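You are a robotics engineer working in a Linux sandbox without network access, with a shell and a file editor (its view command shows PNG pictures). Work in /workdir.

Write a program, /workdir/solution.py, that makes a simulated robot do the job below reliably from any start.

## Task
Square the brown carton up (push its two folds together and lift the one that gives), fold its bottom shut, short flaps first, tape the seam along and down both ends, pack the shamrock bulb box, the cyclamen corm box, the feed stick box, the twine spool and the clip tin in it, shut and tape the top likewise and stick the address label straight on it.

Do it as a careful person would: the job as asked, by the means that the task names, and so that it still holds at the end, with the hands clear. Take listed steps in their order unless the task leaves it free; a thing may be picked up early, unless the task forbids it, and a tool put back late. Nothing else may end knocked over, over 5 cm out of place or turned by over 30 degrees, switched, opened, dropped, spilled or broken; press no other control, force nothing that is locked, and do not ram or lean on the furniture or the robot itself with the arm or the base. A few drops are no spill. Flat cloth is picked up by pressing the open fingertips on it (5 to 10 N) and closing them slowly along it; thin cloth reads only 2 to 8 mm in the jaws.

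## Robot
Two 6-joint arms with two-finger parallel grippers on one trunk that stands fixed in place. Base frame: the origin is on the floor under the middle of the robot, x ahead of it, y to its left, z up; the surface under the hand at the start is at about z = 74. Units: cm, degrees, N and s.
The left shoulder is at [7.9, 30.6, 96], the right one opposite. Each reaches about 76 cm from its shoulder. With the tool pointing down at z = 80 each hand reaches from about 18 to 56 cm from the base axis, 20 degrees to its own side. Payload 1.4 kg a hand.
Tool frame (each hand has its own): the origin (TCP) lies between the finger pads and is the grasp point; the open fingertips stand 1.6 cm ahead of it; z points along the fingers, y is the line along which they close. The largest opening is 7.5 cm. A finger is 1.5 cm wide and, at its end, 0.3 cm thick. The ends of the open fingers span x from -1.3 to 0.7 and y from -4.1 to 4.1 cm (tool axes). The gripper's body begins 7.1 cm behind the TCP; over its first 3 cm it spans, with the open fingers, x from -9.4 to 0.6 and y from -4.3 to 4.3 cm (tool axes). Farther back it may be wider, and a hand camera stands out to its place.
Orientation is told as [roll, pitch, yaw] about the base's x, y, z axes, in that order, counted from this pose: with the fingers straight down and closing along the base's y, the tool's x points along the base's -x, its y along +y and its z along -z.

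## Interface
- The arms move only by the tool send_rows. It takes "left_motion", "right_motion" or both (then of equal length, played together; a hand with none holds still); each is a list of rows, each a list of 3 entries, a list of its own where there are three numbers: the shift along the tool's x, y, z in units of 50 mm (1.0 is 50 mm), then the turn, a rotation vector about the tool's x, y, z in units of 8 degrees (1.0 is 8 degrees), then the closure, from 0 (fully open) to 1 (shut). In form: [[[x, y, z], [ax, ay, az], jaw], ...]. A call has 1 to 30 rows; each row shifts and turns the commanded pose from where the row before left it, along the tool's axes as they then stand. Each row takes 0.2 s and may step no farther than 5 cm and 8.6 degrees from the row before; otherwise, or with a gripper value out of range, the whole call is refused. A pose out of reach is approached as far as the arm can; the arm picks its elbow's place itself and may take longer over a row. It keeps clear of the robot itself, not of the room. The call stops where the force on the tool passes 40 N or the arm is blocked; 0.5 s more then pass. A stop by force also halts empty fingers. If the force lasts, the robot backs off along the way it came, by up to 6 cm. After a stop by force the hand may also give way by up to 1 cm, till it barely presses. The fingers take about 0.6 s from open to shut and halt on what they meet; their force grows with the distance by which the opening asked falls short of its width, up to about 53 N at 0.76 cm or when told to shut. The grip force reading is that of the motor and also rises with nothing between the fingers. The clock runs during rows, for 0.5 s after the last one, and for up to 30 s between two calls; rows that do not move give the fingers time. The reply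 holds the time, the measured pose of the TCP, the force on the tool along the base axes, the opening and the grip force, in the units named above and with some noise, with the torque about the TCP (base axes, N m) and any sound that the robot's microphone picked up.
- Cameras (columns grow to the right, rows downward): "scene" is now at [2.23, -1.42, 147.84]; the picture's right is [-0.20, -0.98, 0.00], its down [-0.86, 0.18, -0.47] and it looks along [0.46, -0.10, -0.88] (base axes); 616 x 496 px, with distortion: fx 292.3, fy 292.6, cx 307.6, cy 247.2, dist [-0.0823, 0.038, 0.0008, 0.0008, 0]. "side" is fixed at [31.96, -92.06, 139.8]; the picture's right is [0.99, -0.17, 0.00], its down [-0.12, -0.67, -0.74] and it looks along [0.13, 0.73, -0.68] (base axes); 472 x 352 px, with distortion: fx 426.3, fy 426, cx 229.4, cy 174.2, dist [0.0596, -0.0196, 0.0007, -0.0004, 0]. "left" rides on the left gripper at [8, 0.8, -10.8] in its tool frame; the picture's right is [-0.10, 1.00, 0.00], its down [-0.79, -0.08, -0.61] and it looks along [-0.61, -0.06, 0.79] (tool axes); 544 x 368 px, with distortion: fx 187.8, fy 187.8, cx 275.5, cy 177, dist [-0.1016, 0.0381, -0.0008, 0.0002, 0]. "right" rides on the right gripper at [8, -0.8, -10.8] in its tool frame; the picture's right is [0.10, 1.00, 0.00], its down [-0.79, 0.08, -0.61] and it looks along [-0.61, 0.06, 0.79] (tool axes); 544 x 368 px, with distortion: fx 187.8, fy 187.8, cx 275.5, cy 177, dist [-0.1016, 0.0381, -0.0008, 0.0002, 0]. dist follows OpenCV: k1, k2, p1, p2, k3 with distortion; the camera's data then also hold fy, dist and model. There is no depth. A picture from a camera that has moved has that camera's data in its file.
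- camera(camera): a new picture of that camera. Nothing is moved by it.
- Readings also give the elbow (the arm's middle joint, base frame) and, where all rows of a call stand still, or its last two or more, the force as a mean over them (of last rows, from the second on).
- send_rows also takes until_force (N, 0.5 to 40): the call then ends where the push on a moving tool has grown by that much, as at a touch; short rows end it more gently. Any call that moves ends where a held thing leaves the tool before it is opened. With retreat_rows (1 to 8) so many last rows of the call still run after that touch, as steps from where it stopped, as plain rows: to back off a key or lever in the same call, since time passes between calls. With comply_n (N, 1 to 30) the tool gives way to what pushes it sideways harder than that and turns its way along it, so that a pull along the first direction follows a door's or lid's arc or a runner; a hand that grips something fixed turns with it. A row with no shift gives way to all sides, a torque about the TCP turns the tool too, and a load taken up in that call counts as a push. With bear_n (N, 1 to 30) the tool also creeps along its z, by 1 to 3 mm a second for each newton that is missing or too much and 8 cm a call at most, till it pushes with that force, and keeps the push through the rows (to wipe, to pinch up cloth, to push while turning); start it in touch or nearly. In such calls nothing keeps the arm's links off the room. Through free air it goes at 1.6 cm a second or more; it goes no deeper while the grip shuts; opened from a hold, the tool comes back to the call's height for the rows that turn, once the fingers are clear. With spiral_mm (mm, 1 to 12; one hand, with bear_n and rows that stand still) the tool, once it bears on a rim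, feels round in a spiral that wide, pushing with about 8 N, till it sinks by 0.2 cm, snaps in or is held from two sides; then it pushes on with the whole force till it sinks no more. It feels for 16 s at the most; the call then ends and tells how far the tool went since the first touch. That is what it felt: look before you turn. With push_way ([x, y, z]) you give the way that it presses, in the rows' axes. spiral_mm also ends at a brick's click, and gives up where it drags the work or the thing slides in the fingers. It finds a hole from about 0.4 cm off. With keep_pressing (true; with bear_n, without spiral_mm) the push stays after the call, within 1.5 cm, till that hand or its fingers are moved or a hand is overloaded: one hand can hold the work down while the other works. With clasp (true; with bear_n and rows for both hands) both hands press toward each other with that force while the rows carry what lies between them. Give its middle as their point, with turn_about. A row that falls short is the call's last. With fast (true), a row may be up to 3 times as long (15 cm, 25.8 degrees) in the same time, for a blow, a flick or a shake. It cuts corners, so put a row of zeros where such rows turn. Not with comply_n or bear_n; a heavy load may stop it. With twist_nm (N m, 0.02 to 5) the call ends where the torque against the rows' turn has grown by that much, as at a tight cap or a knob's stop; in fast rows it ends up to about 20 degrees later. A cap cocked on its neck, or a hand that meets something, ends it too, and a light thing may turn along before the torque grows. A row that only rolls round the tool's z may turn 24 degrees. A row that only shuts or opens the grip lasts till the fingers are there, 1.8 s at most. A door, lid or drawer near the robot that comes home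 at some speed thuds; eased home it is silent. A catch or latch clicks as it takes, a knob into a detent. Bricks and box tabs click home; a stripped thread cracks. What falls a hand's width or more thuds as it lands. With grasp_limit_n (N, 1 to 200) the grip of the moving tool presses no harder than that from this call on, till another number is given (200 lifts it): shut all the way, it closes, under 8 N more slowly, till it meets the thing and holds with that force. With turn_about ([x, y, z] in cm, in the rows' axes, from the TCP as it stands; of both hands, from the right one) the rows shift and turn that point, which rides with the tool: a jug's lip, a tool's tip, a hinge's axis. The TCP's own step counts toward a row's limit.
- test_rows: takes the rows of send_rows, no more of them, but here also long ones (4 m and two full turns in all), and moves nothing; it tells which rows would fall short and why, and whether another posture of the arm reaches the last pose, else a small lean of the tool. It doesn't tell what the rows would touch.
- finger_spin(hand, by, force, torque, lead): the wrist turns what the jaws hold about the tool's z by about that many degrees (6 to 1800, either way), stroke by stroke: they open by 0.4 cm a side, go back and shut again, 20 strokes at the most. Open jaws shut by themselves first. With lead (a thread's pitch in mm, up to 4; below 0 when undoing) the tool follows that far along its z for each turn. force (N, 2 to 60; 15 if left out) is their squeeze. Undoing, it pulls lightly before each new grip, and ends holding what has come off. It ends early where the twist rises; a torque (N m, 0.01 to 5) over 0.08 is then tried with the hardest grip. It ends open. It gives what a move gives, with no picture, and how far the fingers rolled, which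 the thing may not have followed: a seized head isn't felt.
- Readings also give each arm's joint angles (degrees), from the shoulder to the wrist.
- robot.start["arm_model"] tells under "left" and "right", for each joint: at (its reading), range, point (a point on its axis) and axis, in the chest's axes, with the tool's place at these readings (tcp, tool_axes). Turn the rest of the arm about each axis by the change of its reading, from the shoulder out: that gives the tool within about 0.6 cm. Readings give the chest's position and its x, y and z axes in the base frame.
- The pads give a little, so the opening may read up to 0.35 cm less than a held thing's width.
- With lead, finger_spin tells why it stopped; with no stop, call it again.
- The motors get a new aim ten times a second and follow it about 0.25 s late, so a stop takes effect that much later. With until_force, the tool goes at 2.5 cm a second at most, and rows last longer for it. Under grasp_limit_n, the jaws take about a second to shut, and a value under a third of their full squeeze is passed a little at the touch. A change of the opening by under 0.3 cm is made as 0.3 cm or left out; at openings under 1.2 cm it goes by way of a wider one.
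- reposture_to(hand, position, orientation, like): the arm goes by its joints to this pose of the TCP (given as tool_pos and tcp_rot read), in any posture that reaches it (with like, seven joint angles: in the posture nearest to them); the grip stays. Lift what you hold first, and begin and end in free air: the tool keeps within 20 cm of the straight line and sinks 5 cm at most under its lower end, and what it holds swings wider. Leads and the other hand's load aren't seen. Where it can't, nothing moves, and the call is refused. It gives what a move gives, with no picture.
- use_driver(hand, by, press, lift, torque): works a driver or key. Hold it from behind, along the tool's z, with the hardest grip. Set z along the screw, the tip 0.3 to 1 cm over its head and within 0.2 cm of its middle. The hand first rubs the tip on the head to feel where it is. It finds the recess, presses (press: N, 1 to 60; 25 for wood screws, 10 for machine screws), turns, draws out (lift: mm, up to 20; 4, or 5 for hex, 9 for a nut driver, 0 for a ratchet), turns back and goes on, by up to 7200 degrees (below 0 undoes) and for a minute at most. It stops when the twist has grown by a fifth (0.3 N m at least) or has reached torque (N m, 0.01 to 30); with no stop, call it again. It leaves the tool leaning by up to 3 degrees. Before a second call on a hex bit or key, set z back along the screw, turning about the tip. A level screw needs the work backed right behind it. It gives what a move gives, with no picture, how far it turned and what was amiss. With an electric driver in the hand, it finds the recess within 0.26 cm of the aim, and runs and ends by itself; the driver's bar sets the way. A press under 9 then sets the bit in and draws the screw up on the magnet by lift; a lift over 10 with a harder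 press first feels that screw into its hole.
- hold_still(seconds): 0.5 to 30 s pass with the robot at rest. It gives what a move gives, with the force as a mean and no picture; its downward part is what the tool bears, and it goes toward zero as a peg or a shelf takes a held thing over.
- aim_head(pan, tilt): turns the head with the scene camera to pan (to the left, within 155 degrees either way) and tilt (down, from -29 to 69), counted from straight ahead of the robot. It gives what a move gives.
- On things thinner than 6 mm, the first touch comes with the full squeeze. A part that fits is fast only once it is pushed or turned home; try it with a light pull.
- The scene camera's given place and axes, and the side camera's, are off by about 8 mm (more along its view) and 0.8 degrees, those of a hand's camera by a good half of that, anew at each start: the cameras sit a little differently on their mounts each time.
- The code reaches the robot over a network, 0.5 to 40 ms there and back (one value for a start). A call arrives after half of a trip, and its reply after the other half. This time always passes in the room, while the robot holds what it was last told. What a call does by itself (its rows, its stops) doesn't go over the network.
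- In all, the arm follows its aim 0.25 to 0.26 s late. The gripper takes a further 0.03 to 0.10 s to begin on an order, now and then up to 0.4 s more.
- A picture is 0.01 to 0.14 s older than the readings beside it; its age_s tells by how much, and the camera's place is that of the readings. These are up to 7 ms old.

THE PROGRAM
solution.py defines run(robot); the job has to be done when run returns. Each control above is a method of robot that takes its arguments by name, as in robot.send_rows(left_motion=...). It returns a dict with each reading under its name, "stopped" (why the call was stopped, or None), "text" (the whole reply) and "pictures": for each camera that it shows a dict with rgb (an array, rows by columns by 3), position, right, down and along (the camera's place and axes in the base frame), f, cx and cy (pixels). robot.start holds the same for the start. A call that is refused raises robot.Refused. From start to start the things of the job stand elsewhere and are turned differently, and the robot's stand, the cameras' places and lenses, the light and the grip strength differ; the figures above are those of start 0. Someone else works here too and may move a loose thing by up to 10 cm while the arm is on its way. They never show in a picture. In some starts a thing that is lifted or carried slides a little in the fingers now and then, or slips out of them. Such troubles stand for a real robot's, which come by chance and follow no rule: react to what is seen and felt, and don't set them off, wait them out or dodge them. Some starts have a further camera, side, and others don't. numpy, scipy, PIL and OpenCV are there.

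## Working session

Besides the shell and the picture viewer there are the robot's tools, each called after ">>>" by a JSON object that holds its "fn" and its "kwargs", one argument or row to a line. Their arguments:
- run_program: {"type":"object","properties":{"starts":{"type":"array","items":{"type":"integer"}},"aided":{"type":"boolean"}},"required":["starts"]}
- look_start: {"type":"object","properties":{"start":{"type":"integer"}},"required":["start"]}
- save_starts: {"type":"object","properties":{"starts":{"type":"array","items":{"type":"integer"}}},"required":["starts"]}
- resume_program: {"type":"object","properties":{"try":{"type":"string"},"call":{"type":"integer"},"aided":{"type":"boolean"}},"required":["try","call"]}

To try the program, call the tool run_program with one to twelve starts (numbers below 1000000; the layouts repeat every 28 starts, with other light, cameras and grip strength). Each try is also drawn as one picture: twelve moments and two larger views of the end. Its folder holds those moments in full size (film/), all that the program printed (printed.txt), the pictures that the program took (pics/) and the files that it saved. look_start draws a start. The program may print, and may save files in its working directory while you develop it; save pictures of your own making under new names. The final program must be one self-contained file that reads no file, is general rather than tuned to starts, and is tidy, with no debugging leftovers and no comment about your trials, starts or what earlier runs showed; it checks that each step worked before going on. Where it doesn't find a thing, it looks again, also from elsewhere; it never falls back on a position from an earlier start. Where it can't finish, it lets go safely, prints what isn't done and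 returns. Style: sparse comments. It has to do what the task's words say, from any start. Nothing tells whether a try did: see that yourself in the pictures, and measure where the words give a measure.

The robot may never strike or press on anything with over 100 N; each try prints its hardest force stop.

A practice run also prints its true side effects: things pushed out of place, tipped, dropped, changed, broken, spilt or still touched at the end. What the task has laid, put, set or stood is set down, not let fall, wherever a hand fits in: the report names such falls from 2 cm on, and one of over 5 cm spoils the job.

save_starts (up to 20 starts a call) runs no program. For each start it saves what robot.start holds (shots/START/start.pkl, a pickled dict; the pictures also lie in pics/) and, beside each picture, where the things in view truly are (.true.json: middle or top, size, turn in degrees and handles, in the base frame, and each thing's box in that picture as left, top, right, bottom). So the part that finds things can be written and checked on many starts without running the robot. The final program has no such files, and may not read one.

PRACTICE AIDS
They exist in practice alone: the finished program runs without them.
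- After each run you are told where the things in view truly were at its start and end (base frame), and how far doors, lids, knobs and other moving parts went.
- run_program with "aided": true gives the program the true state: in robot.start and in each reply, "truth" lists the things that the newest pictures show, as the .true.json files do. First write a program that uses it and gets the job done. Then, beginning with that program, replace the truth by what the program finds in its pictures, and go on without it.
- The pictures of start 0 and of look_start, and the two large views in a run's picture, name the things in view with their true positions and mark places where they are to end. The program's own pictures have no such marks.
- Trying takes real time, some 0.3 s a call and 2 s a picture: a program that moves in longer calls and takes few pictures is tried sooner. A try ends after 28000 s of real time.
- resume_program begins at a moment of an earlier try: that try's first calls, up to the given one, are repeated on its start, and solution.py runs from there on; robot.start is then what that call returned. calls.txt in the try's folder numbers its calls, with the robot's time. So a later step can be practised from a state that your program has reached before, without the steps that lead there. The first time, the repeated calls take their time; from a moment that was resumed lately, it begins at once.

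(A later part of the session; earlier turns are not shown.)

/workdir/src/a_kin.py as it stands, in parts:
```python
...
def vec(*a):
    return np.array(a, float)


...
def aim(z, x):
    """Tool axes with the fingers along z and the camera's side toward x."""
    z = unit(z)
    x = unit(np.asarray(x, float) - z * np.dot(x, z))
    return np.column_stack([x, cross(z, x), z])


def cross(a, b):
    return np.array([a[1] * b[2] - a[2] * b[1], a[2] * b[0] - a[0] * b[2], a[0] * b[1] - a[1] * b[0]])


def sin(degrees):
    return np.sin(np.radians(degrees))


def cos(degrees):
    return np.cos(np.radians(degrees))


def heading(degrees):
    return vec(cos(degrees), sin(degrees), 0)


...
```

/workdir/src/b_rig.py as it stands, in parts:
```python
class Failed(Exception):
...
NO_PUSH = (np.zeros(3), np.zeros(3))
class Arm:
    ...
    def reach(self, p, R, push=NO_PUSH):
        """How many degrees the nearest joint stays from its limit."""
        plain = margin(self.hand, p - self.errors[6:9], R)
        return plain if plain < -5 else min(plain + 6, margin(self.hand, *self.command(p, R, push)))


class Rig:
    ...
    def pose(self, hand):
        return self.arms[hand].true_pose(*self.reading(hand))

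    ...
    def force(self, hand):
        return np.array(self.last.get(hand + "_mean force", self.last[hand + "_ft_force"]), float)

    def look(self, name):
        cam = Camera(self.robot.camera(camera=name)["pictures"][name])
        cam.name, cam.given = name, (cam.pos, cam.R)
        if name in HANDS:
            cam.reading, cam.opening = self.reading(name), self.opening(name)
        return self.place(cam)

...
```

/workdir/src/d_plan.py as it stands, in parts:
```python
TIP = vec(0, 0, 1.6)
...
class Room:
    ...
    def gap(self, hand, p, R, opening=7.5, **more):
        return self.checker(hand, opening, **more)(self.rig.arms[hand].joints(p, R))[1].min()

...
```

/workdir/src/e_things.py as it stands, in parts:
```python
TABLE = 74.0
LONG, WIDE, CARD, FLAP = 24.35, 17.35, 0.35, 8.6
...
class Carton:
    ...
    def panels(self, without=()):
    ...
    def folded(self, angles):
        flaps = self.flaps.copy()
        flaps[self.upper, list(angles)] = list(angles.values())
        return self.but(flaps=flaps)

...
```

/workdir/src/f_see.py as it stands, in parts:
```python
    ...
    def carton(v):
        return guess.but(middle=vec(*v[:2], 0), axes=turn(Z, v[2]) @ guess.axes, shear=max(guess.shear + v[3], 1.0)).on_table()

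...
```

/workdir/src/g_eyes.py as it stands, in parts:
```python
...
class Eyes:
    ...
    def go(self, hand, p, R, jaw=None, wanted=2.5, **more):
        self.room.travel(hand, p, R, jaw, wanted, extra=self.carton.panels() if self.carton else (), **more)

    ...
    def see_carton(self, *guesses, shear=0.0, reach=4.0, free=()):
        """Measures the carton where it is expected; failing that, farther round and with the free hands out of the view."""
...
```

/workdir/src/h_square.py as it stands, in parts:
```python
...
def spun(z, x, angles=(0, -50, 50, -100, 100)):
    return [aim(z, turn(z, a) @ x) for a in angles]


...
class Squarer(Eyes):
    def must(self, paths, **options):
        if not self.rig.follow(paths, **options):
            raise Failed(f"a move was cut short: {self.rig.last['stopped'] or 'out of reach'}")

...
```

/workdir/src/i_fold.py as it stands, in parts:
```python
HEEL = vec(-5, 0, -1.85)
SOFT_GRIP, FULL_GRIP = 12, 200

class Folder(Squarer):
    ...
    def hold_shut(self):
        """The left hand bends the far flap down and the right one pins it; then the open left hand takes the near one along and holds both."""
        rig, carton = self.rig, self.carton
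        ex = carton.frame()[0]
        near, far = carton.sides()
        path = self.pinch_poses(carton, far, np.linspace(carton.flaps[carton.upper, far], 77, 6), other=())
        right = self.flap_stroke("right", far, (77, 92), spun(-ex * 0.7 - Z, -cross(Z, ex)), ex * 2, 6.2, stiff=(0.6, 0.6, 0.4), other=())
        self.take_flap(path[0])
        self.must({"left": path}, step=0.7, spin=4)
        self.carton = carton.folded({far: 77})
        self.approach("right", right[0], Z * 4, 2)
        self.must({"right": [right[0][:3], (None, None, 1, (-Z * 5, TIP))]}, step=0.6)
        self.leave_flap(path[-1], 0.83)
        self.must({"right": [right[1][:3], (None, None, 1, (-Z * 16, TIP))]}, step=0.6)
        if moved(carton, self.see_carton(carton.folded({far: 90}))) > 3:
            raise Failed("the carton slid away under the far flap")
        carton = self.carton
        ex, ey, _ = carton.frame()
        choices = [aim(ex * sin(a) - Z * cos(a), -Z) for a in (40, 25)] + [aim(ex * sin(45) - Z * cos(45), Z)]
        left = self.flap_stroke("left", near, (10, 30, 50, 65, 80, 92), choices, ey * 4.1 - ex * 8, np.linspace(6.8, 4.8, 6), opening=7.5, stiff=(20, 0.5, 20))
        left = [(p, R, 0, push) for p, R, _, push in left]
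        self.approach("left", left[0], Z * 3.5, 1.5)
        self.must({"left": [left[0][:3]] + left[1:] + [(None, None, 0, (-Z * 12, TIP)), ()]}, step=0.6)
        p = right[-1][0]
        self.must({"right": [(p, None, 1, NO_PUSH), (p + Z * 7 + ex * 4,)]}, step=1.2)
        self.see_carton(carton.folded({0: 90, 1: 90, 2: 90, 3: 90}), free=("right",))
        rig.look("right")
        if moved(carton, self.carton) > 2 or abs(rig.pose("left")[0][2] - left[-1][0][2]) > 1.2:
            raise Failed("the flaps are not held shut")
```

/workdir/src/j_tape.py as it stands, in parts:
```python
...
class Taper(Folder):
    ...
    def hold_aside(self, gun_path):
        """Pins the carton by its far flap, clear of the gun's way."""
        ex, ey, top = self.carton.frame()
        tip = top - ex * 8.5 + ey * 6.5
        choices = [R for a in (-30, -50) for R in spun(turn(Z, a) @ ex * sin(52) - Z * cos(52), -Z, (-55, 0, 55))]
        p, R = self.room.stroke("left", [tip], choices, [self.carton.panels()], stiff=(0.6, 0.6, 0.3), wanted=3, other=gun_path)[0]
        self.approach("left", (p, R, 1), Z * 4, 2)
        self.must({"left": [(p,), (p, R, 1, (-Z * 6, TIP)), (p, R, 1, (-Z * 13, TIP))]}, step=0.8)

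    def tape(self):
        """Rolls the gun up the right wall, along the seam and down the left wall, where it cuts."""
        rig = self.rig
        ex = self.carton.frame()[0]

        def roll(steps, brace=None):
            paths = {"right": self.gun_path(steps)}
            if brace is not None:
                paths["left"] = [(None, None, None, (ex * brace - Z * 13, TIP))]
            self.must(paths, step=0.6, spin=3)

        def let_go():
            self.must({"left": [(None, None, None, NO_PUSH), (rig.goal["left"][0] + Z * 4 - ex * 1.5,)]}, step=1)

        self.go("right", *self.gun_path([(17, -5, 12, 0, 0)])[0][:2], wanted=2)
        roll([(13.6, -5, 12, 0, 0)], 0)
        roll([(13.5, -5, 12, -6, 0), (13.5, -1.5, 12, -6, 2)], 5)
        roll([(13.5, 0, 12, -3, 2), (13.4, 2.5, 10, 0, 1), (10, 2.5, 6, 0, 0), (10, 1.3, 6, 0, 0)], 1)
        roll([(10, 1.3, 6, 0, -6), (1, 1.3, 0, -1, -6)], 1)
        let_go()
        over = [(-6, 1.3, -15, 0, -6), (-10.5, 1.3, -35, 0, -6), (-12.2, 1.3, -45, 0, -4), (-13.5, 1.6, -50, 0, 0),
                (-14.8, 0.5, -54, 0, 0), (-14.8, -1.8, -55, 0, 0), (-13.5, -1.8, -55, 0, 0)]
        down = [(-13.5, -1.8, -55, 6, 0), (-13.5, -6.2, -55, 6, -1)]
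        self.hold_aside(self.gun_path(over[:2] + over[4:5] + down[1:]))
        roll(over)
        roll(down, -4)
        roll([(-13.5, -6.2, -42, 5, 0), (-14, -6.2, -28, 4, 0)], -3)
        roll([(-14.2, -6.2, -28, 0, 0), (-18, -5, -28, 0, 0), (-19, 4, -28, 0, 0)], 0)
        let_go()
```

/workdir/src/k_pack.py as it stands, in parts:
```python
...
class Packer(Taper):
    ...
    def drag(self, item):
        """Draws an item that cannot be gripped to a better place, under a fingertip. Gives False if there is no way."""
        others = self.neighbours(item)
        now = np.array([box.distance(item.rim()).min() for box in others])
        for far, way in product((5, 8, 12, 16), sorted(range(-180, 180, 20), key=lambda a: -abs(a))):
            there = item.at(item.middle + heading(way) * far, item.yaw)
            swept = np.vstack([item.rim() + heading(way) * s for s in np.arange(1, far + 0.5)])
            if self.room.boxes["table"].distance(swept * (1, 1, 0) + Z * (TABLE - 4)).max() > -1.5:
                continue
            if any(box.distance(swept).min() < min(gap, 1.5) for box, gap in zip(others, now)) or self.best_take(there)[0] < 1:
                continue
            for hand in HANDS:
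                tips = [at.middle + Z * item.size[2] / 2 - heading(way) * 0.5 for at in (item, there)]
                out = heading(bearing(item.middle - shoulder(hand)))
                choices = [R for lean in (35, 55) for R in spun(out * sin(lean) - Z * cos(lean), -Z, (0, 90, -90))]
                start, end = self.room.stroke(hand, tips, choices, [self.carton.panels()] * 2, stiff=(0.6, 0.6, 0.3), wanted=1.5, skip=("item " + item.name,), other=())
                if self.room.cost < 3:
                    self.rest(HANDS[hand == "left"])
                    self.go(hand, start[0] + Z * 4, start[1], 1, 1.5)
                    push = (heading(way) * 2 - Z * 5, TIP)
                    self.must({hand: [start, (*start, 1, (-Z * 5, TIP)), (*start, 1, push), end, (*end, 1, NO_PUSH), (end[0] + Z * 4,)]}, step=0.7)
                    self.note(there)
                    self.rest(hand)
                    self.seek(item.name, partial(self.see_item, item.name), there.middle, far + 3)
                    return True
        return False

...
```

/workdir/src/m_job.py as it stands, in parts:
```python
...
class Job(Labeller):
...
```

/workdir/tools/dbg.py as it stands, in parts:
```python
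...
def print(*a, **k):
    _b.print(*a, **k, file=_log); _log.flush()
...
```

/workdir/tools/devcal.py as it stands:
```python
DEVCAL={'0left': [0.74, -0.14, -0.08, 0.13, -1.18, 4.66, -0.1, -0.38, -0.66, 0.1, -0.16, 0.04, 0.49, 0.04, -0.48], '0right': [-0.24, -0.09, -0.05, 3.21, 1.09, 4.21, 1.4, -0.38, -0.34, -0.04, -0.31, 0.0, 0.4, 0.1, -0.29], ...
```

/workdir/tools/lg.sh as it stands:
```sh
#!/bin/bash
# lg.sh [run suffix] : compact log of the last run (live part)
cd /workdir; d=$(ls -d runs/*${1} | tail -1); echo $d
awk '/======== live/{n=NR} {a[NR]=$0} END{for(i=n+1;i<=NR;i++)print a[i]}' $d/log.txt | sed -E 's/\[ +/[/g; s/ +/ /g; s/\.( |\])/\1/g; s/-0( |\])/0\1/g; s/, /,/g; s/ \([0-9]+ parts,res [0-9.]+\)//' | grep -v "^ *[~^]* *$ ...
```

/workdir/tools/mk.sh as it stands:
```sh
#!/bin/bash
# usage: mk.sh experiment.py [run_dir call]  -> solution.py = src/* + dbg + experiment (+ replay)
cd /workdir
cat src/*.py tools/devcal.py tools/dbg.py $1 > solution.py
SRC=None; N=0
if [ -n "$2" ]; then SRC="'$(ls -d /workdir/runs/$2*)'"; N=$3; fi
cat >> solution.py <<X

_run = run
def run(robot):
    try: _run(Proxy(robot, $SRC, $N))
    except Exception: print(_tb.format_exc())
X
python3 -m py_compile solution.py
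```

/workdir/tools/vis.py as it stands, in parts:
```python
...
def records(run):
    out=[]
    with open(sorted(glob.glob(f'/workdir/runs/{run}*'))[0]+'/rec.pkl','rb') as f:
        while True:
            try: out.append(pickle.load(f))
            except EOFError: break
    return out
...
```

>>> {"fn": "resume_program", "kwargs": {
  "try": "076_start4",
  "call": 159,
  "aided": true
}}

```text
start 4: the program ran to its end; ended at 446 s after 25 calls; force stops 0; side effects: parcel back bottom is still touched; parcel front bottom is still touched; picture: runs/078_start4/film.png
truly, at the start (base frame, cm): brown carton middle [49.5, -6.5, 74.2], turned -90.0 degrees; shamrock bulb box middle [50.2, 33.1, 76.0], turned 86.0 degrees; brown carton inside top [45.0, -6.5, 82.8], turned -90.0 degrees; cyclamen corm box middle [58.4, 27.0, 76.0], turned 121.0 degrees; feed stick box middle [41.2, 25.3, 75.2], turned 130.0 degrees; twine spool middle [69.4, 27.5, 75.9], turned 145.0 degrees; clip tin middle [39.6, 13.8, 75.5], turned -174.0 degrees; address label middle [59.0, 14.0, 81.5], turned -90.0 degrees; brown carton front bottom flap middle [40.1, -6.5, 74.2], turned to 0.0 degrees (shut 90.0, open 0.0); brown carton left bottom flap middle [40.5, -3.0, 74.9], turned to 0.0 degrees (shut 90.0, open 0.0); brown carton back bottom flap middle [40.1, -23.5, 75.2], turned to 0.0 degrees (shut 90.0, open 0.0); brown carton left wall middle [49.5, -3.0, 74.9], turned to 2.0 degrees (shut 90.0, open 0.0); brown carton right bottom flap middle [40.5, -27.0, 74.5], turned to -0.0 degrees (shut 90.0, open 0.0); brown carton back wall middle [49.5, -23.5, 75.2], turned to 178.0 degrees (shut 90.0, open 0.0); spider plantlet middle [49.9, 73.3,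 79.8], turned 90.0 degrees; brown carton right wall middle [49.5, -27.0, 74.5], turned to 2.0 degrees (shut 90.0, open 0.0)
truly, at the end (base frame, cm): brown carton middle [37.9, -21.3, 87.6], turned -53.0 degrees; shamrock bulb box middle [50.2, 33.1, 76.0], turned 86.0 degrees; brown carton inside top [44.9, -16.2, 92.1], turned -53.0 degrees; cyclamen corm box middle [58.4, 27.0, 76.0], turned 121.0 degrees; feed stick box middle [41.2, 25.3, 75.2], turned 130.0 degrees; twine spool middle [69.4, 27.5, 75.9], turned 145.0 degrees; clip tin middle [33.7, 18.6, 75.5], turned 6.0 degrees; address label middle [59.0, 14.0, 81.5], turned -90.0 degrees; brown carton left bottom flap middle [40.2, -10.0, 92.3], turned to 90.0 degrees (shut 90.0, open 0.0); brown carton left wall middle [37.7, -6.5, 87.6], turned to 89.3 degrees (shut 90.0, open 0.0); brown carton right bottom flap middle [49.6, -22.5, 92.3], turned to 90.0 degrees (shut 90.0, open 0.0); brown carton front bottom flap middle [41.4, -18.8, 92.7], turned to 90.3 degrees (shut 90.0, open 0.0); brown carton back bottom flap middle [48.5, -13.7, 92.7], turned to 90.2 degrees (shut 90.0, open 0.0); brown carton back wall middle [52.0, -11.2, 87.6], turned to 90.7 degrees (shut 90.0, open 0.0); brown carton right wall middle [52.2, -26.0, 87.6], turned to 89.3 degrees (shut 90.0, open 0.0); brown carton left top flap middle [37.7, -6.5, 78.7], turned to 0.0 degrees (shut 90.0, open 0.0)
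truly, parts that move: brown carton front bottom flap turns from 90 (shut) to 0 (open) degrees: 0 at the start, 0 to 90.3 on the way, 90.3 at the end; brown carton left bottom flap turns from 90 (shut) to 0 (open) degrees: 0 at the start, 0 to 90 on the way, 90 at the end; brown carton back bottom flap turns from 90 (shut) to 0 (open) degrees: 0 at the start, -1.3 to 90.3 on the way, 90.2 at the end; brown carton left wall turns from 90 (shut) to 0 (open) degrees: 2 at the start, 2 to 89.3 on the way, 89.3 at the end; brown carton right bottom flap turns from 90 (shut) to 0 (open) degrees: -0 at the start, -0 to 90 on the way, 90 at the end; brown carton back wall turns from 90 (shut) to 0 (open) degrees: 178 at the start, 90.7 to 178 on the way, 90.7 at the end; brown carton right wall turns from 90 (shut) to 0 (open) degrees: 2 at the start, 2 to 89.3 on the way, 89.3 at the end; brown carton right top flap turns from 90 (shut) to 0 (open) degrees: -0 at the start, -0 to -0 on the way, -0 at the end
```

```bash
cd /workdir && sed -n '/live from/,$p' runs/078_start4/log.txt | grep -v "^#" | cut -c1-260 | head -10
```

```text
======== live from 159
  lean 45 [-6.9 -0.1  0.3] c-0.3 F[-1. -0. 10.] | [-8.2  0.1  0. ] c-0.3 F[ 3. -0. 14.] | [-7.  -0.   0.3] c-0.3 F[-1.  0. 10.] | [-7.6  0.   0.2] c-0.3 F[ 0.  0. 12.] [90.1, 90.1]
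  lean 40 [-7.5 -0.1  0.3] c-0.3 F[-5. -0. 12.] | [-8.1 -0.   0.1] c-0.6 F[ 4.  0. 13.] | [-7.6 -0.1  0.3] c-0.3 F[-5. -0. 13.] | [-7.8 -0.   0.1] c-0.3 F[-3. -1. 12.] [90.2, 90.2]
  lean 33 [-7.5 -0.1  0.2] c-0.3 F[-4.  0. 12.] | [-8.1 -0.1  0.1] c-0.6 F[ 5.  1. 14.] | [-7.5 -0.1  0.2] c-0.3 F[-4. -0. 12.] | [-7.8 -0.1  0.1] c-0.3 F[ 0. -0. 13.] [90.3, 90.3]
  lean 25 [-7.5 -0.1  0.2] c-0.3 F[-4.  0. 13.] | [-8.  -0.1  0.1] c-0.4 F[ 4. -0. 14.] | [-7.5 -0.1  0.2] c-0.3 F[-5.  0. 12.] | [-7.7 -0.1  0.1] c-0.3 F[-2.  0. 12.] [90.3, 90.3]
  lean 15 [-7.5 -0.2  0.1] c-0.3 F[ 0.  2. 15.] | [-9.6 -0.3  0.3] c-1.7 F[ 3.  1. 16.] | [-7.5 -0.2  0.1] c-0.4 F[-5.  0. 13.] | [-7.7 -0.1  0.1] c-0.4 F[-1. -1. 13.] [90.3, 90.2]
Traceback (most recent call last):
  File "solution.py", line 2100, in run
    try: _run(Proxy(robot, '/workdir/runs/076_start4', 159))
         ~~~~^^^^^^^^^^^^^^^^^^^^^^^^^^^^^^^^^^^^^^^^^^^^^^^
```

```bash
cd /workdir && cp exp/job.py exp/x2.py && cat >> exp/x2.py <<'X'
def _t(self):
    rig,room=self.rig,self.room
    print('gun',self.gun)
    for spin,lean in product((0,30,55,90,125,180),(35,43,52,60)):
        best=None
        for az in range(-180,180,15):
            for tip in (vec(37,-48,TABLE),vec(42,-48,TABLE)):
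              for sg in (1,-1):
                d=heading(az); R=spun(d*sin(lean)-Z*cos(lean),-Z,(spin*sg,))[0]; p=tip-R@TIP+Z*.4
                m=min(rig.arms['right'].reach(p,R),rig.arms['right'].reach(p+Z*4,R),30)
                if m>10 and (best is None or m>best[0]):
                    if room.gap('right',p+Z*2,R,0,extra=self.carton.panels())>1.3: best=(m,p,R,d)
        if not best: print('  spin',spin,'lean',lean,'no pose'); continue
        m,p,R,d=best; side=cross(Z,d)
        self.go('right',p+Z*4,R,1,1.5)
        self.must({'right':[(p+Z*.6,)]},step=1.5)
        self.must({'right':[(p,R,1,(-Z*10,TIP))]},step=.4)
        out=[]
        for b in (4,-4):
            self.must({'right':[(p,R,1,(side*b-Z*10,TIP)),()]},step=.6)
            pl,Rl=rig.pose('right'); out.append(((pl+Rl@TIP)@side,rig.force('right')@side,rig.force('right')[2]))
        print(f"  spin {spin} lean {lean} slip {out[0][0]-out[1][0]:.1f} dF {out[1][1]-out[0][1]:.1f} Fz {out[1][2]:.0f}")
        self.must({'right':[(p,R,1,NO_PUSH),(p+Z*4,)]},step=1.5)
    raise Failed('end')
Job.open_up=_t
X
tools/mk.sh exp/x2.py 069 47
```

```text
(no output)
```

>>> {"fn": "resume_program", "kwargs": {
  "try": "069_start4",
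  "call": 47,
  "aided": false
}}

```text
start 4: the program ran to its end; ended at 357 s after 122 calls; force stops 0; side effects: none; picture: runs/079_start4/film.png
truly, at the start (base frame, cm): brown carton middle [49.5, -6.5, 74.2], turned -90.0 degrees; shamrock bulb box middle [50.2, 33.1, 76.0], turned 86.0 degrees; brown carton inside top [45.0, -6.5, 82.8], turned -90.0 degrees; cyclamen corm box middle [58.4, 27.0, 76.0], turned 121.0 degrees; feed stick box middle [41.2, 25.3, 75.2], turned 130.0 degrees; twine spool middle [69.4, 27.5, 75.9], turned 145.0 degrees; clip tin middle [39.6, 13.8, 75.5], turned -174.0 degrees; address label middle [59.0, 14.0, 81.5], turned -90.0 degrees; brown carton front bottom flap middle [40.1, -6.5, 74.2], turned to 0.0 degrees (shut 90.0, open 0.0); brown carton left bottom flap middle [40.5, -3.0, 74.9], turned to 0.0 degrees (shut 90.0, open 0.0); brown carton back bottom flap middle [40.1, -23.5, 75.2], turned to 0.0 degrees (shut 90.0, open 0.0); brown carton left wall middle [49.5, -3.0, 74.9], turned to 2.0 degrees (shut 90.0, open 0.0); brown carton right bottom flap middle [40.5, -27.0, 74.5], turned to -0.0 degrees (shut 90.0, open 0.0); brown carton back wall middle [49.5, -23.5, 75.2], turned to 178.0 degrees (shut 90.0, open 0.0); spider plantlet middle [49.9, 73.3, 79.8], turned 90.0 degrees; brown carton right wall middle [49.5, -27.0, 74.5], turned to 2.0 degrees (shut 90.0, open 0.0)
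truly, at the end (base frame, cm): brown carton middle [49.4, -6.5, 74.2], turned -90.0 degrees; shamrock bulb box middle [50.2, 33.1, 76.0], turned 86.0 degrees; brown carton inside top [45.0, -6.5, 82.8], turned -90.0 degrees; cyclamen corm box middle [58.4, 27.0, 76.0], turned 121.0 degrees; feed stick box middle [41.2, 25.3, 75.2], turned 130.0 degrees; twine spool middle [69.4, 27.5, 75.9], turned 145.0 degrees; clip tin middle [39.6, 13.8, 75.5], turned -174.0 degrees; address label middle [59.0, 14.0, 81.5], turned -90.0 degrees; red tape gun middle [50.4, -49.1, 76.9], turned 10.0 degrees; brown carton right bottom flap middle [40.6, -27.0, 74.5], turned to -0.0 degrees (shut 90.0, open 0.0); brown carton back bottom flap middle [40.2, -23.5, 75.2], turned to 0.0 degrees (shut 90.0, open 0.0); brown carton right wall middle [49.6, -27.0, 74.5], turned to 2.0 degrees (shut 90.0, open 0.0); brown carton back wall middle [49.5, -23.4, 75.2], turned to 178.0 degrees (shut 90.0, open 0.0); brown carton right top flap middle [58.6, -26.9, 74.5], turned to -0.0 degrees (shut 90.0, open 0.0); brown carton back top flap middle [58.9, -23.4, 75.2], turned to 0.0 degrees (shut 90.0, open 0.0); brown carton front bottom flap middle [40.0, -6.5, 74.2], turned to -0.0 degrees (shut 90.0, open 0.0)
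truly, parts that move: brown carton front bottom flap turns from 90 (shut) to 0 (open) degrees: 0 at the start, 0 to 0 on the way, -0 at the end; brown carton left bottom flap turns from 90 (shut) to 0 (open) degrees: 0 at the start, 0 to 0 on the way, 0 at the end; brown carton back bottom flap turns from 90 (shut) to 0 (open) degrees: 0 at the start, 0 to 0 on the way, 0 at the end; brown carton left wall turns from 90 (shut) to 0 (open) degrees: 2 at the start, 2 to 2 on the way, 2 at the end; brown carton right bottom flap turns from 90 (shut) to 0 (open) degrees: -0 at the start, -0 to -0 on the way, -0 at the end; brown carton back wall turns from 90 (shut) to 0 (open) degrees: 178 at the start, 178 to 178 on the way, 178 at the end; brown carton right wall turns from 90 (shut) to 0 (open) degrees: 2 at the start, 2 to 2 on the way, 2 at the end; brown carton left top flap turns from 90 (shut) to 0 (open) degrees: 0 at the start, 0 to 0 on the way, 0 at the end
```

```bash
cd /workdir && sed -n '/live from/,$p' runs/079_start4/log.txt | grep -v "^#" | cut -c1-200 | head -34
```

```text
======== live from 47
=== STEP 1 squaring the carton at call 47 clock 105 cpu 1
gun [ 50.1  -49.47   9.72]
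  spin 0 lean 35 slip 0.5 dF 6.9 Fz 9
  spin 0 lean 43 slip 0.5 dF 7.2 Fz 13
  spin 0 lean 52 slip 0.5 dF 9.1 Fz 12
  spin 0 lean 60 slip 0.7 dF 5.3 Fz 12
  spin 30 lean 35 slip 0.4 dF 10.2 Fz 8
  spin 30 lean 43 slip 0.5 dF 7.9 Fz 10
  spin 30 lean 52 slip 0.4 dF 10.8 Fz 10
  spin 30 lean 60 slip 0.5 dF 7.8 Fz 11
  spin 55 lean 35 slip 0.4 dF 10.0 Fz 8
  spin 55 lean 43 slip 0.4 dF 8.9 Fz 9
  spin 55 lean 52 slip 0.3 dF 9.8 Fz 10
  spin 55 lean 60 slip 0.5 dF 9.3 Fz 11
  spin 90 lean 35 slip 0.4 dF 9.1 Fz 9
  spin 90 lean 43 slip 0.4 dF 10.1 Fz 8
  spin 90 lean 52 slip 0.4 dF 6.3 Fz 11
  spin 90 lean 60 slip 0.4 dF 7.7 Fz 9
  spin 125 lean 35 slip 0.3 dF 10.7 Fz 11
  spin 125 lean 43 slip 0.3 dF 6.3 Fz 9
  spin 125 lean 52 no pose
  spin 125 lean 60 no pose
  spin 180 lean 35 slip 0.3 dF 5.4 Fz 10
  spin 180 lean 43 slip 0.4 dF 7.2 Fz 11
  spin 180 lean 52 no pose
  spin 180 lean 60 no pose
Traceback (most recent call last):
  File "solution.py", line 2109, in run
    try: _run(Proxy(robot, '/workdir/runs/069_start4', 47))
         ~~~~^^^^^^^^^^^^^^^^^^^^^^^^^^^^^^^^^^^^^^^^^^^^^^
  File "solution.py", line 2079, in run
    step()
    ~~~~^^
```

```bash
cd /workdir && sed -i 's/for tip in (vec(37,-48,TABLE),vec(42,-48,TABLE))/for tip in (vec(46.5,-20,75.3),vec(47,-26,75.2))/; s/(35,43,52,60))/(30,38,45,52,60))/; s/extra=self.carton.panels())>1.3/extra=self.carton.panels())>1.0/' exp/x2.py && tools/mk.sh exp/x2.py 069 47
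```

```text
(no output)
```

>>> {"fn": "resume_program", "kwargs": {
  "try": "069_start4",
  "call": 47,
  "aided": false
}}

```text
start 4: the program ran to its end; ended at 428 s after 165 calls; force stops 0; side effects: none; picture: runs/080_start4/film.png
truly, at the start (base frame, cm): brown carton middle [49.5, -6.5, 74.2], turned -90.0 degrees; shamrock bulb box middle [50.2, 33.1, 76.0], turned 86.0 degrees; brown carton inside top [45.0, -6.5, 82.8], turned -90.0 degrees; cyclamen corm box middle [58.4, 27.0, 76.0], turned 121.0 degrees; feed stick box middle [41.2, 25.3, 75.2], turned 130.0 degrees; twine spool middle [69.4, 27.5, 75.9], turned 145.0 degrees; clip tin middle [39.6, 13.8, 75.5], turned -174.0 degrees; address label middle [59.0, 14.0, 81.5], turned -90.0 degrees; brown carton front bottom flap middle [40.1, -6.5, 74.2], turned to 0.0 degrees (shut 90.0, open 0.0); brown carton left bottom flap middle [40.5, -3.0, 74.9], turned to 0.0 degrees (shut 90.0, open 0.0); brown carton back bottom flap middle [40.1, -23.5, 75.2], turned to 0.0 degrees (shut 90.0, open 0.0); brown carton left wall middle [49.5, -3.0, 74.9], turned to 2.0 degrees (shut 90.0, open 0.0); brown carton right bottom flap middle [40.5, -27.0, 74.5], turned to -0.0 degrees (shut 90.0, open 0.0); brown carton back wall middle [49.5, -23.5, 75.2], turned to 178.0 degrees (shut 90.0, open 0.0); spider plantlet middle [49.9, 73.3, 79.8], turned 90.0 degrees; brown carton right wall middle [49.5, -27.0, 74.5], turned to 2.0 degrees (shut 90.0, open 0.0)
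truly, at the end (base frame, cm): shamrock bulb box middle [50.2, 33.1, 76.0], turned 86.0 degrees; brown carton inside top [44.4, -7.2, 82.8], turned -81.0 degrees; cyclamen corm box middle [58.4, 27.0, 76.0], turned 121.0 degrees; feed stick box middle [41.2, 25.3, 75.2], turned 130.0 degrees; twine spool middle [69.4, 27.5, 75.9], turned 145.0 degrees; clip tin middle [39.6, 13.8, 75.5], turned -174.0 degrees; address label middle [59.0, 14.0, 81.5], turned -90.0 degrees; brown carton right bottom flap middle [43.1, -28.1, 74.5], turned to -0.0 degrees (shut 90.0, open 0.0); brown carton back bottom flap middle [42.2, -24.7, 75.1], turned to 0.4 degrees (shut 90.0, open 0.0); brown carton back wall middle [51.5, -23.2, 75.2], turned to 178.0 degrees (shut 90.0, open 0.0); brown carton right wall middle [52.0, -26.7, 74.5], turned to 2.0 degrees (shut 90.0, open 0.0); brown carton right top flap middle [60.9, -25.3, 74.5], turned to 0.0 degrees (shut 90.0, open 0.0); brown carton back top flap middle [60.7, -21.8, 75.2], turned to 0.0 degrees (shut 90.0, open 0.0); brown carton front bottom flap middle [39.5, -7.9, 74.2], turned to 0.0 degrees (shut 90.0, open 0.0); red tape gun middle [50.4, -49.1, 76.9], turned 10.0 degrees; brown carton left bottom flap middle [39.4, -4.4, 74.9], turned to 0.1 degrees (shut 90.0, open 0.0)
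truly, parts that move: brown carton front bottom flap turns from 90 (shut) to 0 (open) degrees: 0 at the start, 0 to 0 on the way, 0 at the end; brown carton left bottom flap turns from 90 (shut) to 0 (open) degrees: 0 at the start, 0 to 0.1 on the way, 0.1 at the end; brown carton back bottom flap turns from 90 (shut) to 0 (open) degrees: 0 at the start, 0 to 0.4 on the way, 0.4 at the end; brown carton left wall turns from 90 (shut) to 0 (open) degrees: 2 at the start, 2 to 2 on the way, 2 at the end; brown carton right bottom flap turns from 90 (shut) to 0 (open) degrees: -0 at the start, -0 to 0.1 on the way, -0 at the end; brown carton back wall turns from 90 (shut) to 0 (open) degrees: 178 at the start, 178 to 178 on the way, 178 at the end; brown carton right wall turns from 90 (shut) to 0 (open) degrees: 2 at the start, 2 to 2 on the way, 2 at the end; brown carton right top flap turns from 90 (shut) to 0 (open) degrees: -0 at the start, -0 to -0 on the way, 0 at the end
```

```bash
cd /workdir && sed -n '/live from/,$p' runs/080_start4/log.txt | grep "spin" | cut -c1-200 | awk '{printf "%s/%s:%s,%s  ", $2,$4,$6,$8; if (NR%5==0) print ""}'
```

```text
0/30:0.5,7.8  0/38:0.5,5.8  0/45:3.6,3.2  0/52:5.8,2.7  0/60:3.3,2.8  
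30/30:0.5,7.1  30/38:0.4,9.2  30/45:4.0,-0.1  30/52:4.1,3.6  30/60:0.8,8.0  
55/30:0.6,6.4  55/38:0.4,14.1  55/45:0.8,7.6  55/52:0.9,4.5  55/60:0.7,5.0  
90/30:0.4,8.2  90/38:0.7,5.2  90/45:0.4,7.9  90/52:1.4,7.0  90/60:1.0,7.6  
125/30:0.4,9.6  125/38:0.4,4.1  125/45:0.3,6.6  125/52:2.3,1.8  125/60:pose,  
180/30:0.4,5.5  180/38:0.4,8.8  180/45:0.6,7.1  180/52:pose,  180/60:pose,  
```

```bash
cd /workdir
python3 - <<'X'
import re
def sub(f,a,b,n=1):
    s=open(f).read(); assert s.count(a)>=1,(f,a); open(f,'w').write(s.replace(a,b) if n==0 else s.replace(a,b,n))
sub('src/i_fold.py','''        self.see_carton(carton.folded({0: 90, 1: 90, 2: 90, 3: 90}), free=("right",))
        rig.look("right")
''','''        # Only steep fingers meet the card with their pads and get a hold on it.
        p, R = left[-1][:2]
        steep = aim(ex * sin(28) - Z * cos(28), R[:, 0])
        self.must({"left": [(p + (R - steep) @ TIP, steep, 0, (-Z * PIN, TIP))]}, step=0.6, spin=3)
        self.see_carton(carton.folded({0: 90, 1: 90, 2: 90, 3: 90}), free=("right",))
''')
sub('src/i_fold.py','abs(rig.pose("left")[0][2] - left[-1][0][2]) > 1.2','abs(rig.pose("left")[0][2] - rig.goal["left"][0][2]) > 1.2')
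sub('src/i_fold.py','SOFT_GRIP, FULL_GRIP = 12, 200','SOFT_GRIP, FULL_GRIP, PIN = 12, 200, 17')
sub('src/i_fold.py','(-Z * 16, TIP)','(-Z * PIN, TIP)')
sub('src/i_fold.py','ey * 4.1 - ex * 8,','ey * 4.1 - ex * 8.7,')
sub('src/j_tape.py','(p, R, 1, (-Z * 13, TIP))','(p, R, 1, (-Z * PIN, TIP))')
sub('src/j_tape.py','ex * brace - Z * 13','ex * brace - Z * PIN')
sub('src/j_tape.py','(1, 1.3, 0, -1, -6)], 1)','(2, 1.3, 0, -1, -6)], 1)')
sub('src/h_square.py','play=30','play=22')
sub('src/k_pack.py','for lean in (35, 55) for R','for lean in (20, 35, 55) for R')
X
tools/mk.sh exp/job.py 076 141
```

```text
(no output)
```

>>> {"fn": "resume_program", "kwargs": {
  "try": "076_start4",
  "call": 141,
  "aided": true
}}

```text
start 4: the program ran to its end; ended at 544 s after 62 calls; force stops 0; side effects: parcel back bottom is still touched; picture: runs/081_start4/film.png
truly, at the start (base frame, cm): brown carton middle [49.5, -6.5, 74.2], turned -90.0 degrees; shamrock bulb box middle [50.2, 33.1, 76.0], turned 86.0 degrees; brown carton inside top [45.0, -6.5, 82.8], turned -90.0 degrees; cyclamen corm box middle [58.4, 27.0, 76.0], turned 121.0 degrees; feed stick box middle [41.2, 25.3, 75.2], turned 130.0 degrees; twine spool middle [69.4, 27.5, 75.9], turned 145.0 degrees; clip tin middle [39.6, 13.8, 75.5], turned -174.0 degrees; address label middle [59.0, 14.0, 81.5], turned -90.0 degrees; brown carton front bottom flap middle [40.1, -6.5, 74.2], turned to 0.0 degrees (shut 90.0, open 0.0); brown carton left bottom flap middle [40.5, -3.0, 74.9], turned to 0.0 degrees (shut 90.0, open 0.0); brown carton back bottom flap middle [40.1, -23.5, 75.2], turned to 0.0 degrees (shut 90.0, open 0.0); brown carton left wall middle [49.5, -3.0, 74.9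], turned to 2.0 degrees (shut 90.0, open 0.0); brown carton right bottom flap middle [40.5, -27.0, 74.5], turned to -0.0 degrees (shut 90.0, open 0.0); brown carton back wall middle [49.5, -23.5, 75.2], turned to 178.0 degrees (shut 90.0, open 0.0); spider plantlet middle [49.9, 73.3, 79.8], turned 90.0 degrees; brown carton right wall middle [49.5, -27.0, 74.5], turned to 2.0 degrees (shut 90.0, open 0.0)
truly, at the end (base frame, cm): brown carton middle [26.8, -22.7, 73.1], turned -90.0 degrees; shamrock bulb box middle [50.2, 33.1, 76.0], turned 86.0 degrees; brown carton inside top [19.4, -22.7, 79.4], turned -90.0 degrees; cyclamen corm box middle [58.4, 27.0, 76.0], turned 121.0 degrees; feed stick box middle [41.2, 25.3, 75.2], turned 130.0 degrees; twine spool middle [69.4, 27.5, 75.9], turned 145.0 degrees; clip tin middle [33.7, 18.6, 75.5], turned 6.0 degrees; address label middle [59.0, 14.0, 81.5], turned -90.0 degrees; brown carton right top flap middle [31.8, -35.0, 84.5], turned to -0.0 degrees (shut 90.0, open 0.0); brown carton right wall middle [23.5, -35.0, 81.1], turned to 89.4 degrees (shut 90.0, open 0.0); brown carton back top flap middle [28.9, -22.9, 92.6], turned to 1.2 degrees (shut 90.0, open 0.0); brown carton right bottom flap middle [19.2, -30.7, 79.4], turned to 89.9 degrees (shut 90.0, open 0.0); brown carton back wall middle [20.2, -22.9, 89.1], turned to 90.6 degrees (shut 90.0, open 0.0); brown carton back bottom flap middle [17.2, -22.9, 83.2], turned to 90.2 degrees (shut 90.0, open 0.0); red tape gun middle [51.7, -58.3, 76.9], turned -100.0 degrees; brown carton front bottom flap middle [20.5, -22.7, 75.2], turned to 90.2 degrees (shut 90.0, open 0.0)
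truly, parts that move: brown carton front bottom flap turns from 90 (shut) to 0 (open) degrees: 0 at the start, 0 to 90.2 on the way, 90.2 at the end; brown carton left bottom flap turns from 90 (shut) to 0 (open) degrees: 0 at the start, 0 to 90 on the way, 90 at the end; brown carton back bottom flap turns from 90 (shut) to 0 (open) degrees: 0 at the start, -1.3 to 90.3 on the way, 90.2 at the end; brown carton left wall turns from 90 (shut) to 0 (open) degrees: 2 at the start, 2 to 89.4 on the way, 89.4 at the end; brown carton right bottom flap turns from 90 (shut) to 0 (open) degrees: -0 at the start, -0 to 90 on the way, 89.9 at the end; brown carton back wall turns from 90 (shut) to 0 (open) degrees: 178 at the start, 90.6 to 178 on the way, 90.6 at the end; brown carton right wall turns from 90 (shut) to 0 (open) degrees: 2 at the start, 2 to 89.4 on the way, 89.4 at the end; brown carton right top flap turns from 90 (shut) to 0 (open) degrees: -0 at the start, -0 to -0 on the way, -0 at the end
```

```bash
cd /workdir && W=165 tools/lg.sh | grep -v " go<" | sed -n '12,200p' | grep -v "carry<" | head -90
```

```text
#152 SEE hold_shut<tape_seam carton [45.1 -16.7 87.7] way -53.1 shear 90 fits 0.59/0.02
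 carton [45 -16.2 87.6] moved[0 0.5 -0.1] turned[0 0 0] shear 89 flaps [[27,90,90,90],[0,0,0,0]]
#156 402s hold_shut<tape_seam | l p[37.7 -9.9 94.6] e[-1.6 -1.2 0.4] a5 F[-2 -2 13] o7.51
#157 405s hold_shut<tape_seam | r p[49.4 -19.9 100.2] e[-1.2 -0.2 -1.3] a4 F[2 1 1] o0.0
#158 406s hold_shut<tape_seam | l p[38 -10.1 94.6] e[-1.5 -1 0.2] a4 F[-2 1 16] o7.48
#159 SEE hold_shut<tape_seam carton [45 -16.5 87.7] way -52.4 shear 90 fits 0.58/0.01
 carton [45.2 -16 87.6] moved[0.3 0.5 -0.1] turned[0 0 -1] shear 89 flaps [[78,90,90,90],[-1,0,0,0]]
#161 SEE gun by right: [51.9 -58.8 -100.3]
#162 414s take_gun<tape_seam | r p[51.9 -52.2 77 ] e[0.5 0 0.4] a1 F[4 0 0] o5.63
#163 415s take_gun<tape_seam | r p[51.7 -52.2 76.8] e[0.3 0.1 0.2] a0 F[2 0 0] o2.17
#164 416s take_gun<tape_seam | r p[51.4 -52.3 81.1] e[0.1 -0.1 -0.5] a1 F[4 -1 -6] o2.17
#166 423s tape<tape_seam | r p[58.5 -33.5 107.4] e[0.4 -0.4 0 ] a0 F[2 -2 -3] o2.17 | l p[38.1 -10 94.6] e[-1.5 -1 0.2] a4 F[-2 1 17] o7.48
 >> #167 heard: rip,rip
#167 426s tape<tape_seam | r p[58.2 -33.1 111.2] e[0.2 0 0.3] a1 F[5 -4 -5] o2.17 | l p[38.2 -10.2 94.7] e[-1.3 -1.2 0.3] a4 F[-3 3 17] o7.45
#168 430s tape<tape_seam | r p[55 -28.6 115.6] e[0.3 0 1.3] a2 F[2 -1 0] o2.17 | l p[38.3 -9.9 94.5] e[-1.2 -0.9 0.1] a3 F[-2 -1 16] o7.42
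 >> #169 heard: rip,rip,rip
#169 435s tape<tape_seam | r p[48.6 -20.5 115.1] e[0.1 0.1 0.2] a1 F[0 -1 1] o2.17 | l p[38.6 -9.7 94.4] e[-1 -0.7 -0.1] a2 F[-1 -1 16] o7.45
#170 438s let_go<tape | l p[38.3 -8 98 ] e[-0.3 -0.2 -0.5] a1 F[1 -1 -1] o7.48
#172 446s hold_aside<tape | l p[45 -4.5 93.9] e[-0.2 0.1 -0.1] a1 F[-6 0 15] o0.0
 >> #173 heard: rip,rip,rip
 >> #174 heard: rip,rip,rip
 >> #175 the left forearm leant on something,up to 11 N
#175 462s tape<tape_seam | r p[29.6 2.9 111 ] e[1.7 -3.3 5.3] a16 F[1 -7 3] o2.17
 >> #176 the left forearm leant on something,up to 9 N
#176 464s tape<tape_seam | r p[29.5 2.2 103.3] e[1.7 -4 1.9] a19 F[1 0 5] o2.17 | l p[45 -4.3 93.8] e[-0.1 0.3 -0.1] a1 F[1 -3 16] o0.0
 >> #177 heard: snap,rip
#177 468s tape<tape_seam | r p[34.8 -3.5 111.9] e[2.2 -3.5 5.4] a16 F[0 0 7] o2.2 | l p[45 -4.3 93.8] e[-0.2 0.2 -0.1] a0 F[2 -2 17] o0.0
 >> #178 heard: snap
#178 474s tape<tape_seam | r p[29.5 3.9 117.1] e[0 -0.1 0.4] a1 F[0 -2 -4] o2.17 | l p[45 -4.5 93.9] e[-0.1 0.1 -0.1] a0 F[0 -1 17] o0.0
#179 477s let_go<tape | l p[43.8 -3.7 97.5] e[-0.4 -0.3 -0.5] a1 F[0 0 0] o0.0
#182 490s lay_gun<tape_seam | r p[51.2 -51.9 77.1] e[0.2 0.1 0.5] a0 F[0 -1 -4] o2.17
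#183 491s lay_gun<tape_seam | r p[51.2 -51.8 76.8] e[0.2 0.2 0.2] a0 F[-8 2 0] o2.17
#184 492s lay_gun<tape_seam | r p[51.2 -51.8 76.8] e[0.2 0.2 0.2] a0 F[1 -1 0] o5.57
#185 494s lay_gun<tape_seam | r p[51.1 -51.5 86.2] e[0 0 -0.3] a1 F[-2 -1 -2] o5.57
#186 SEE gun by right: [51.8 -58.4 -100.3]
#187 SEE tape_seam<<module> carton [45.1 -16.4 87.7] way -53.4 shear 90 fits 0.79/0.03
 carton [45.2 -16 87.6] moved[0.1 0.5 -0.1] turned[0 0 0] shear 89 flaps [[90,90,90,90],[0,0,0,0]]
=== STEP 5 turning the carton over at call 187 clock 494 cpu 7
 carton [45.2 -16 87.6] moved[0.2 0.4 -0.1] turned[0 0 0] shear 89 flaps [[90,90,90,90],[0,0,0,0]]
Traceback (most recent call last):
 File "solution.py",line 2087,in run
 try: _run(Proxy(robot,'/workdir/runs/076_start4',141))
 File "solution.py",line 2082,in run
 step()
 File "solution.py",line 1827,in turn_over
 self.carry(self.pack_spot,way,90,(2.7 * upward,height))
 File "solution.py",line 1304,in carry
 self.see_carton(states[-1],free=HANDS)
 File "solution.py",line 2040,in _w
 r=old(self,*a,**k); after(self,r,*a,**k); return r
 File "solution.py",line 1088,in see_carton
 raise Failed("the carton does not stand as it should")
<run_path>.Failed: the carton does not stand as it should
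```

```bash
cd /workdir; W=175 tools/lg.sh | sed -n '/STEP 5/,/Traceback/p'; cat > /tmp/a.py <<'X'
exec(open('/workdir/tools/vis.py').read())
R=records('081')
for i in range(190,203):
    r=R[i]; print(i,r[0],[(t['name'][13:],t.get('centre')) for t in r[2].get('truth',[]) if t['name'] in('brown carton','brown carton back wall','brown carton left wall')])
X
python3 /tmp/a.py; ls runs/081_start4/film runs/081_start4/pics | grep -v json | tr '\n' ' '
```

```text
=== STEP 5 turning the carton over at call 187 clock 494 cpu 7
#189 510s go<carry | l p[37.8 -0.3 87.5] e[-0.1 0.2 -0.2] a1 F[1 0 -1] o5.63
#190 516s go<carry | r p[56.3 -29 88.6] e[0 -0.2 0 ] a0 F[-7 3 0] o0.0
#191 SEE carry<turn_over carton [45.1 -16.4 87.7] way -53.5 shear 90 fits 0.73/0.03
 carton [45.2 -16 87.6] moved[0.2 0.4 -0.1] turned[0 0 0] shear 89 flaps [[90,90,90,90],[0,0,0,0]]
#192 517s carry<turn_over | l p[39.6 -2.9 87.9] e[-0.4 0.4 0.1] a1 F[-2 2 1] o5.63 | r p[54.7 -26.5 88.3] e[0.3 -0.4 -0.1] a0 F[6 -4 -1] o0.0
#193 519s carry<turn_over | l p[39.7 -3 87.9] e[-0.2 0.3 0.1] a1 F[-6 8 1] o5.63 | r p[54.5 -26.3 88.7] e[0.1 -0.2 0.2] a0 F[4 -7 0] o0.0
#194 524s carry<turn_over | l p[35.5 -6.7 92.3] e[1 -1.9 4.1] a9 F[0 -1 2] o5.63 | r p[45.3 -27.1 89.5] e[-1.3 2.3 1.3] a7 F[2 -1 0] o0.0
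#195 526s carry<turn_over | l p[35.7 -6.8 90.1] e[1.2 -2 4.1] a9 F[0 -1 1] o5.63 | r p[45.3 -27.2 87.3] e[-1.3 2.2 1.3] a7 F[-1 0 0] o0.0
#196 527s carry<turn_over | l p[34.4 -4.8 86.4] e[-0.1 0 0.5] a1 F[-2 2 2] o5.63 | r p[46.6 -29.3 86.3] e[0.1 0.1 0.4] a0 F[3 -3 -1] o0.0
#197 529s carry<turn_over | l p[32.6 -1.6 85.9] e[-0.2 0.1 -0.2] a1 F[2 -2 -1] o5.63 | r p[48.3 -32.4 86.6] e[0.2 0 0.4] a1 F[2 -4 0] o0.0
#201 538s go<rest | l p[26 46.1 101.9] e[0 0.1 -0.1] a0 F[0 -1 -1] o5.63
#202 544s go<rest | r p[24.3 -52.1 103 ] e[0.3 -0.1 0 ] a1 F[2 0 2] o0.0
Traceback (most recent call last):
190 send_rows [('', [38.2, -21.1, 87.6]), ('left wall', [38.0, -6.1, 87.6]), ('back wall', [52.3, -10.9, 87.6])]
191 camera [('', [38.2, -21.1, 87.6]), ('left wall', [38.0, -6.1, 87.6]), ('back wall', [52.3, -10.9, 87.6])]
192 send_rows [('', [38.2, -21.1, 87.6]), ('left wall', [38.1, -6.2, 87.6]), ('back wall', [52.3, -10.9, 87.6])]
193 send_rows [('', [38.2, -21.0, 87.7]), ('left wall', [38.1, -6.1, 87.7]), ('back wall', [52.3, -10.9, 87.6])]
194 send_rows [('', [26.8, -22.7, 73.1]), ('left wall', [23.5, -10.6, 81.1]), ('back wall', [20.2, -22.9, 89.1])]
195 send_rows [('', [26.8, -22.7, 73.1]), ('left wall', [23.5, -10.6, 81.1]), ('back wall', [20.2, -22.9, 89.1])]
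196 send_rows [('', [26.8, -22.7, 73.1]), ('left wall', [23.5, -10.6, 81.1]), ('back wall', [20.2, -22.9, 89.1])]
197 send_rows [('', [26.8, -22.7, 73.1]), ('left wall', [23.5, -10.6, 81.1]), ('back wall', [20.2, -22.9, 89.1])]
198 camera [('', [26.8, -22.7, 73.1]), ('left wall', [23.5, -10.6, 81.1]), ('back wall', [20.2, -22.9, 89.1])]
199 camera [('', [26.8, -22.7, 73.1]), ('left wall', [23.5, -10.6, 81.1]), ('back wall', [20.2, -22.9, 89.1])]
200 send_rows [('', [26.8, -22.7, 73.1]), ('back wall', [20.2, -22.9, 89.1])]
201 send_rows [('', [26.8, -22.7, 73.1]), ('back wall', [20.2, -22.9, 89.1])]
202 send_rows [('', [26.8, -22.7, 73.1]), ('back wall', [20.2, -22.9, 89.1])]
runs/081_start4/film: 00_355s.png 01_362s.png 02_384s.png 03_405s.png 04_407s.png 05_430s.png 06_483s.png 07_494s.png 08_516s.png 09_529s.png 10_544s.png 11_544s.png  runs/081_start4/pics: 183_right.png 185_scene.png 195_scene.png 203_scene.png 205_right.png 233_right.png 234_scene.png 238_scene.png 245_scene.png 246_scene.png 250_scene.png 
```

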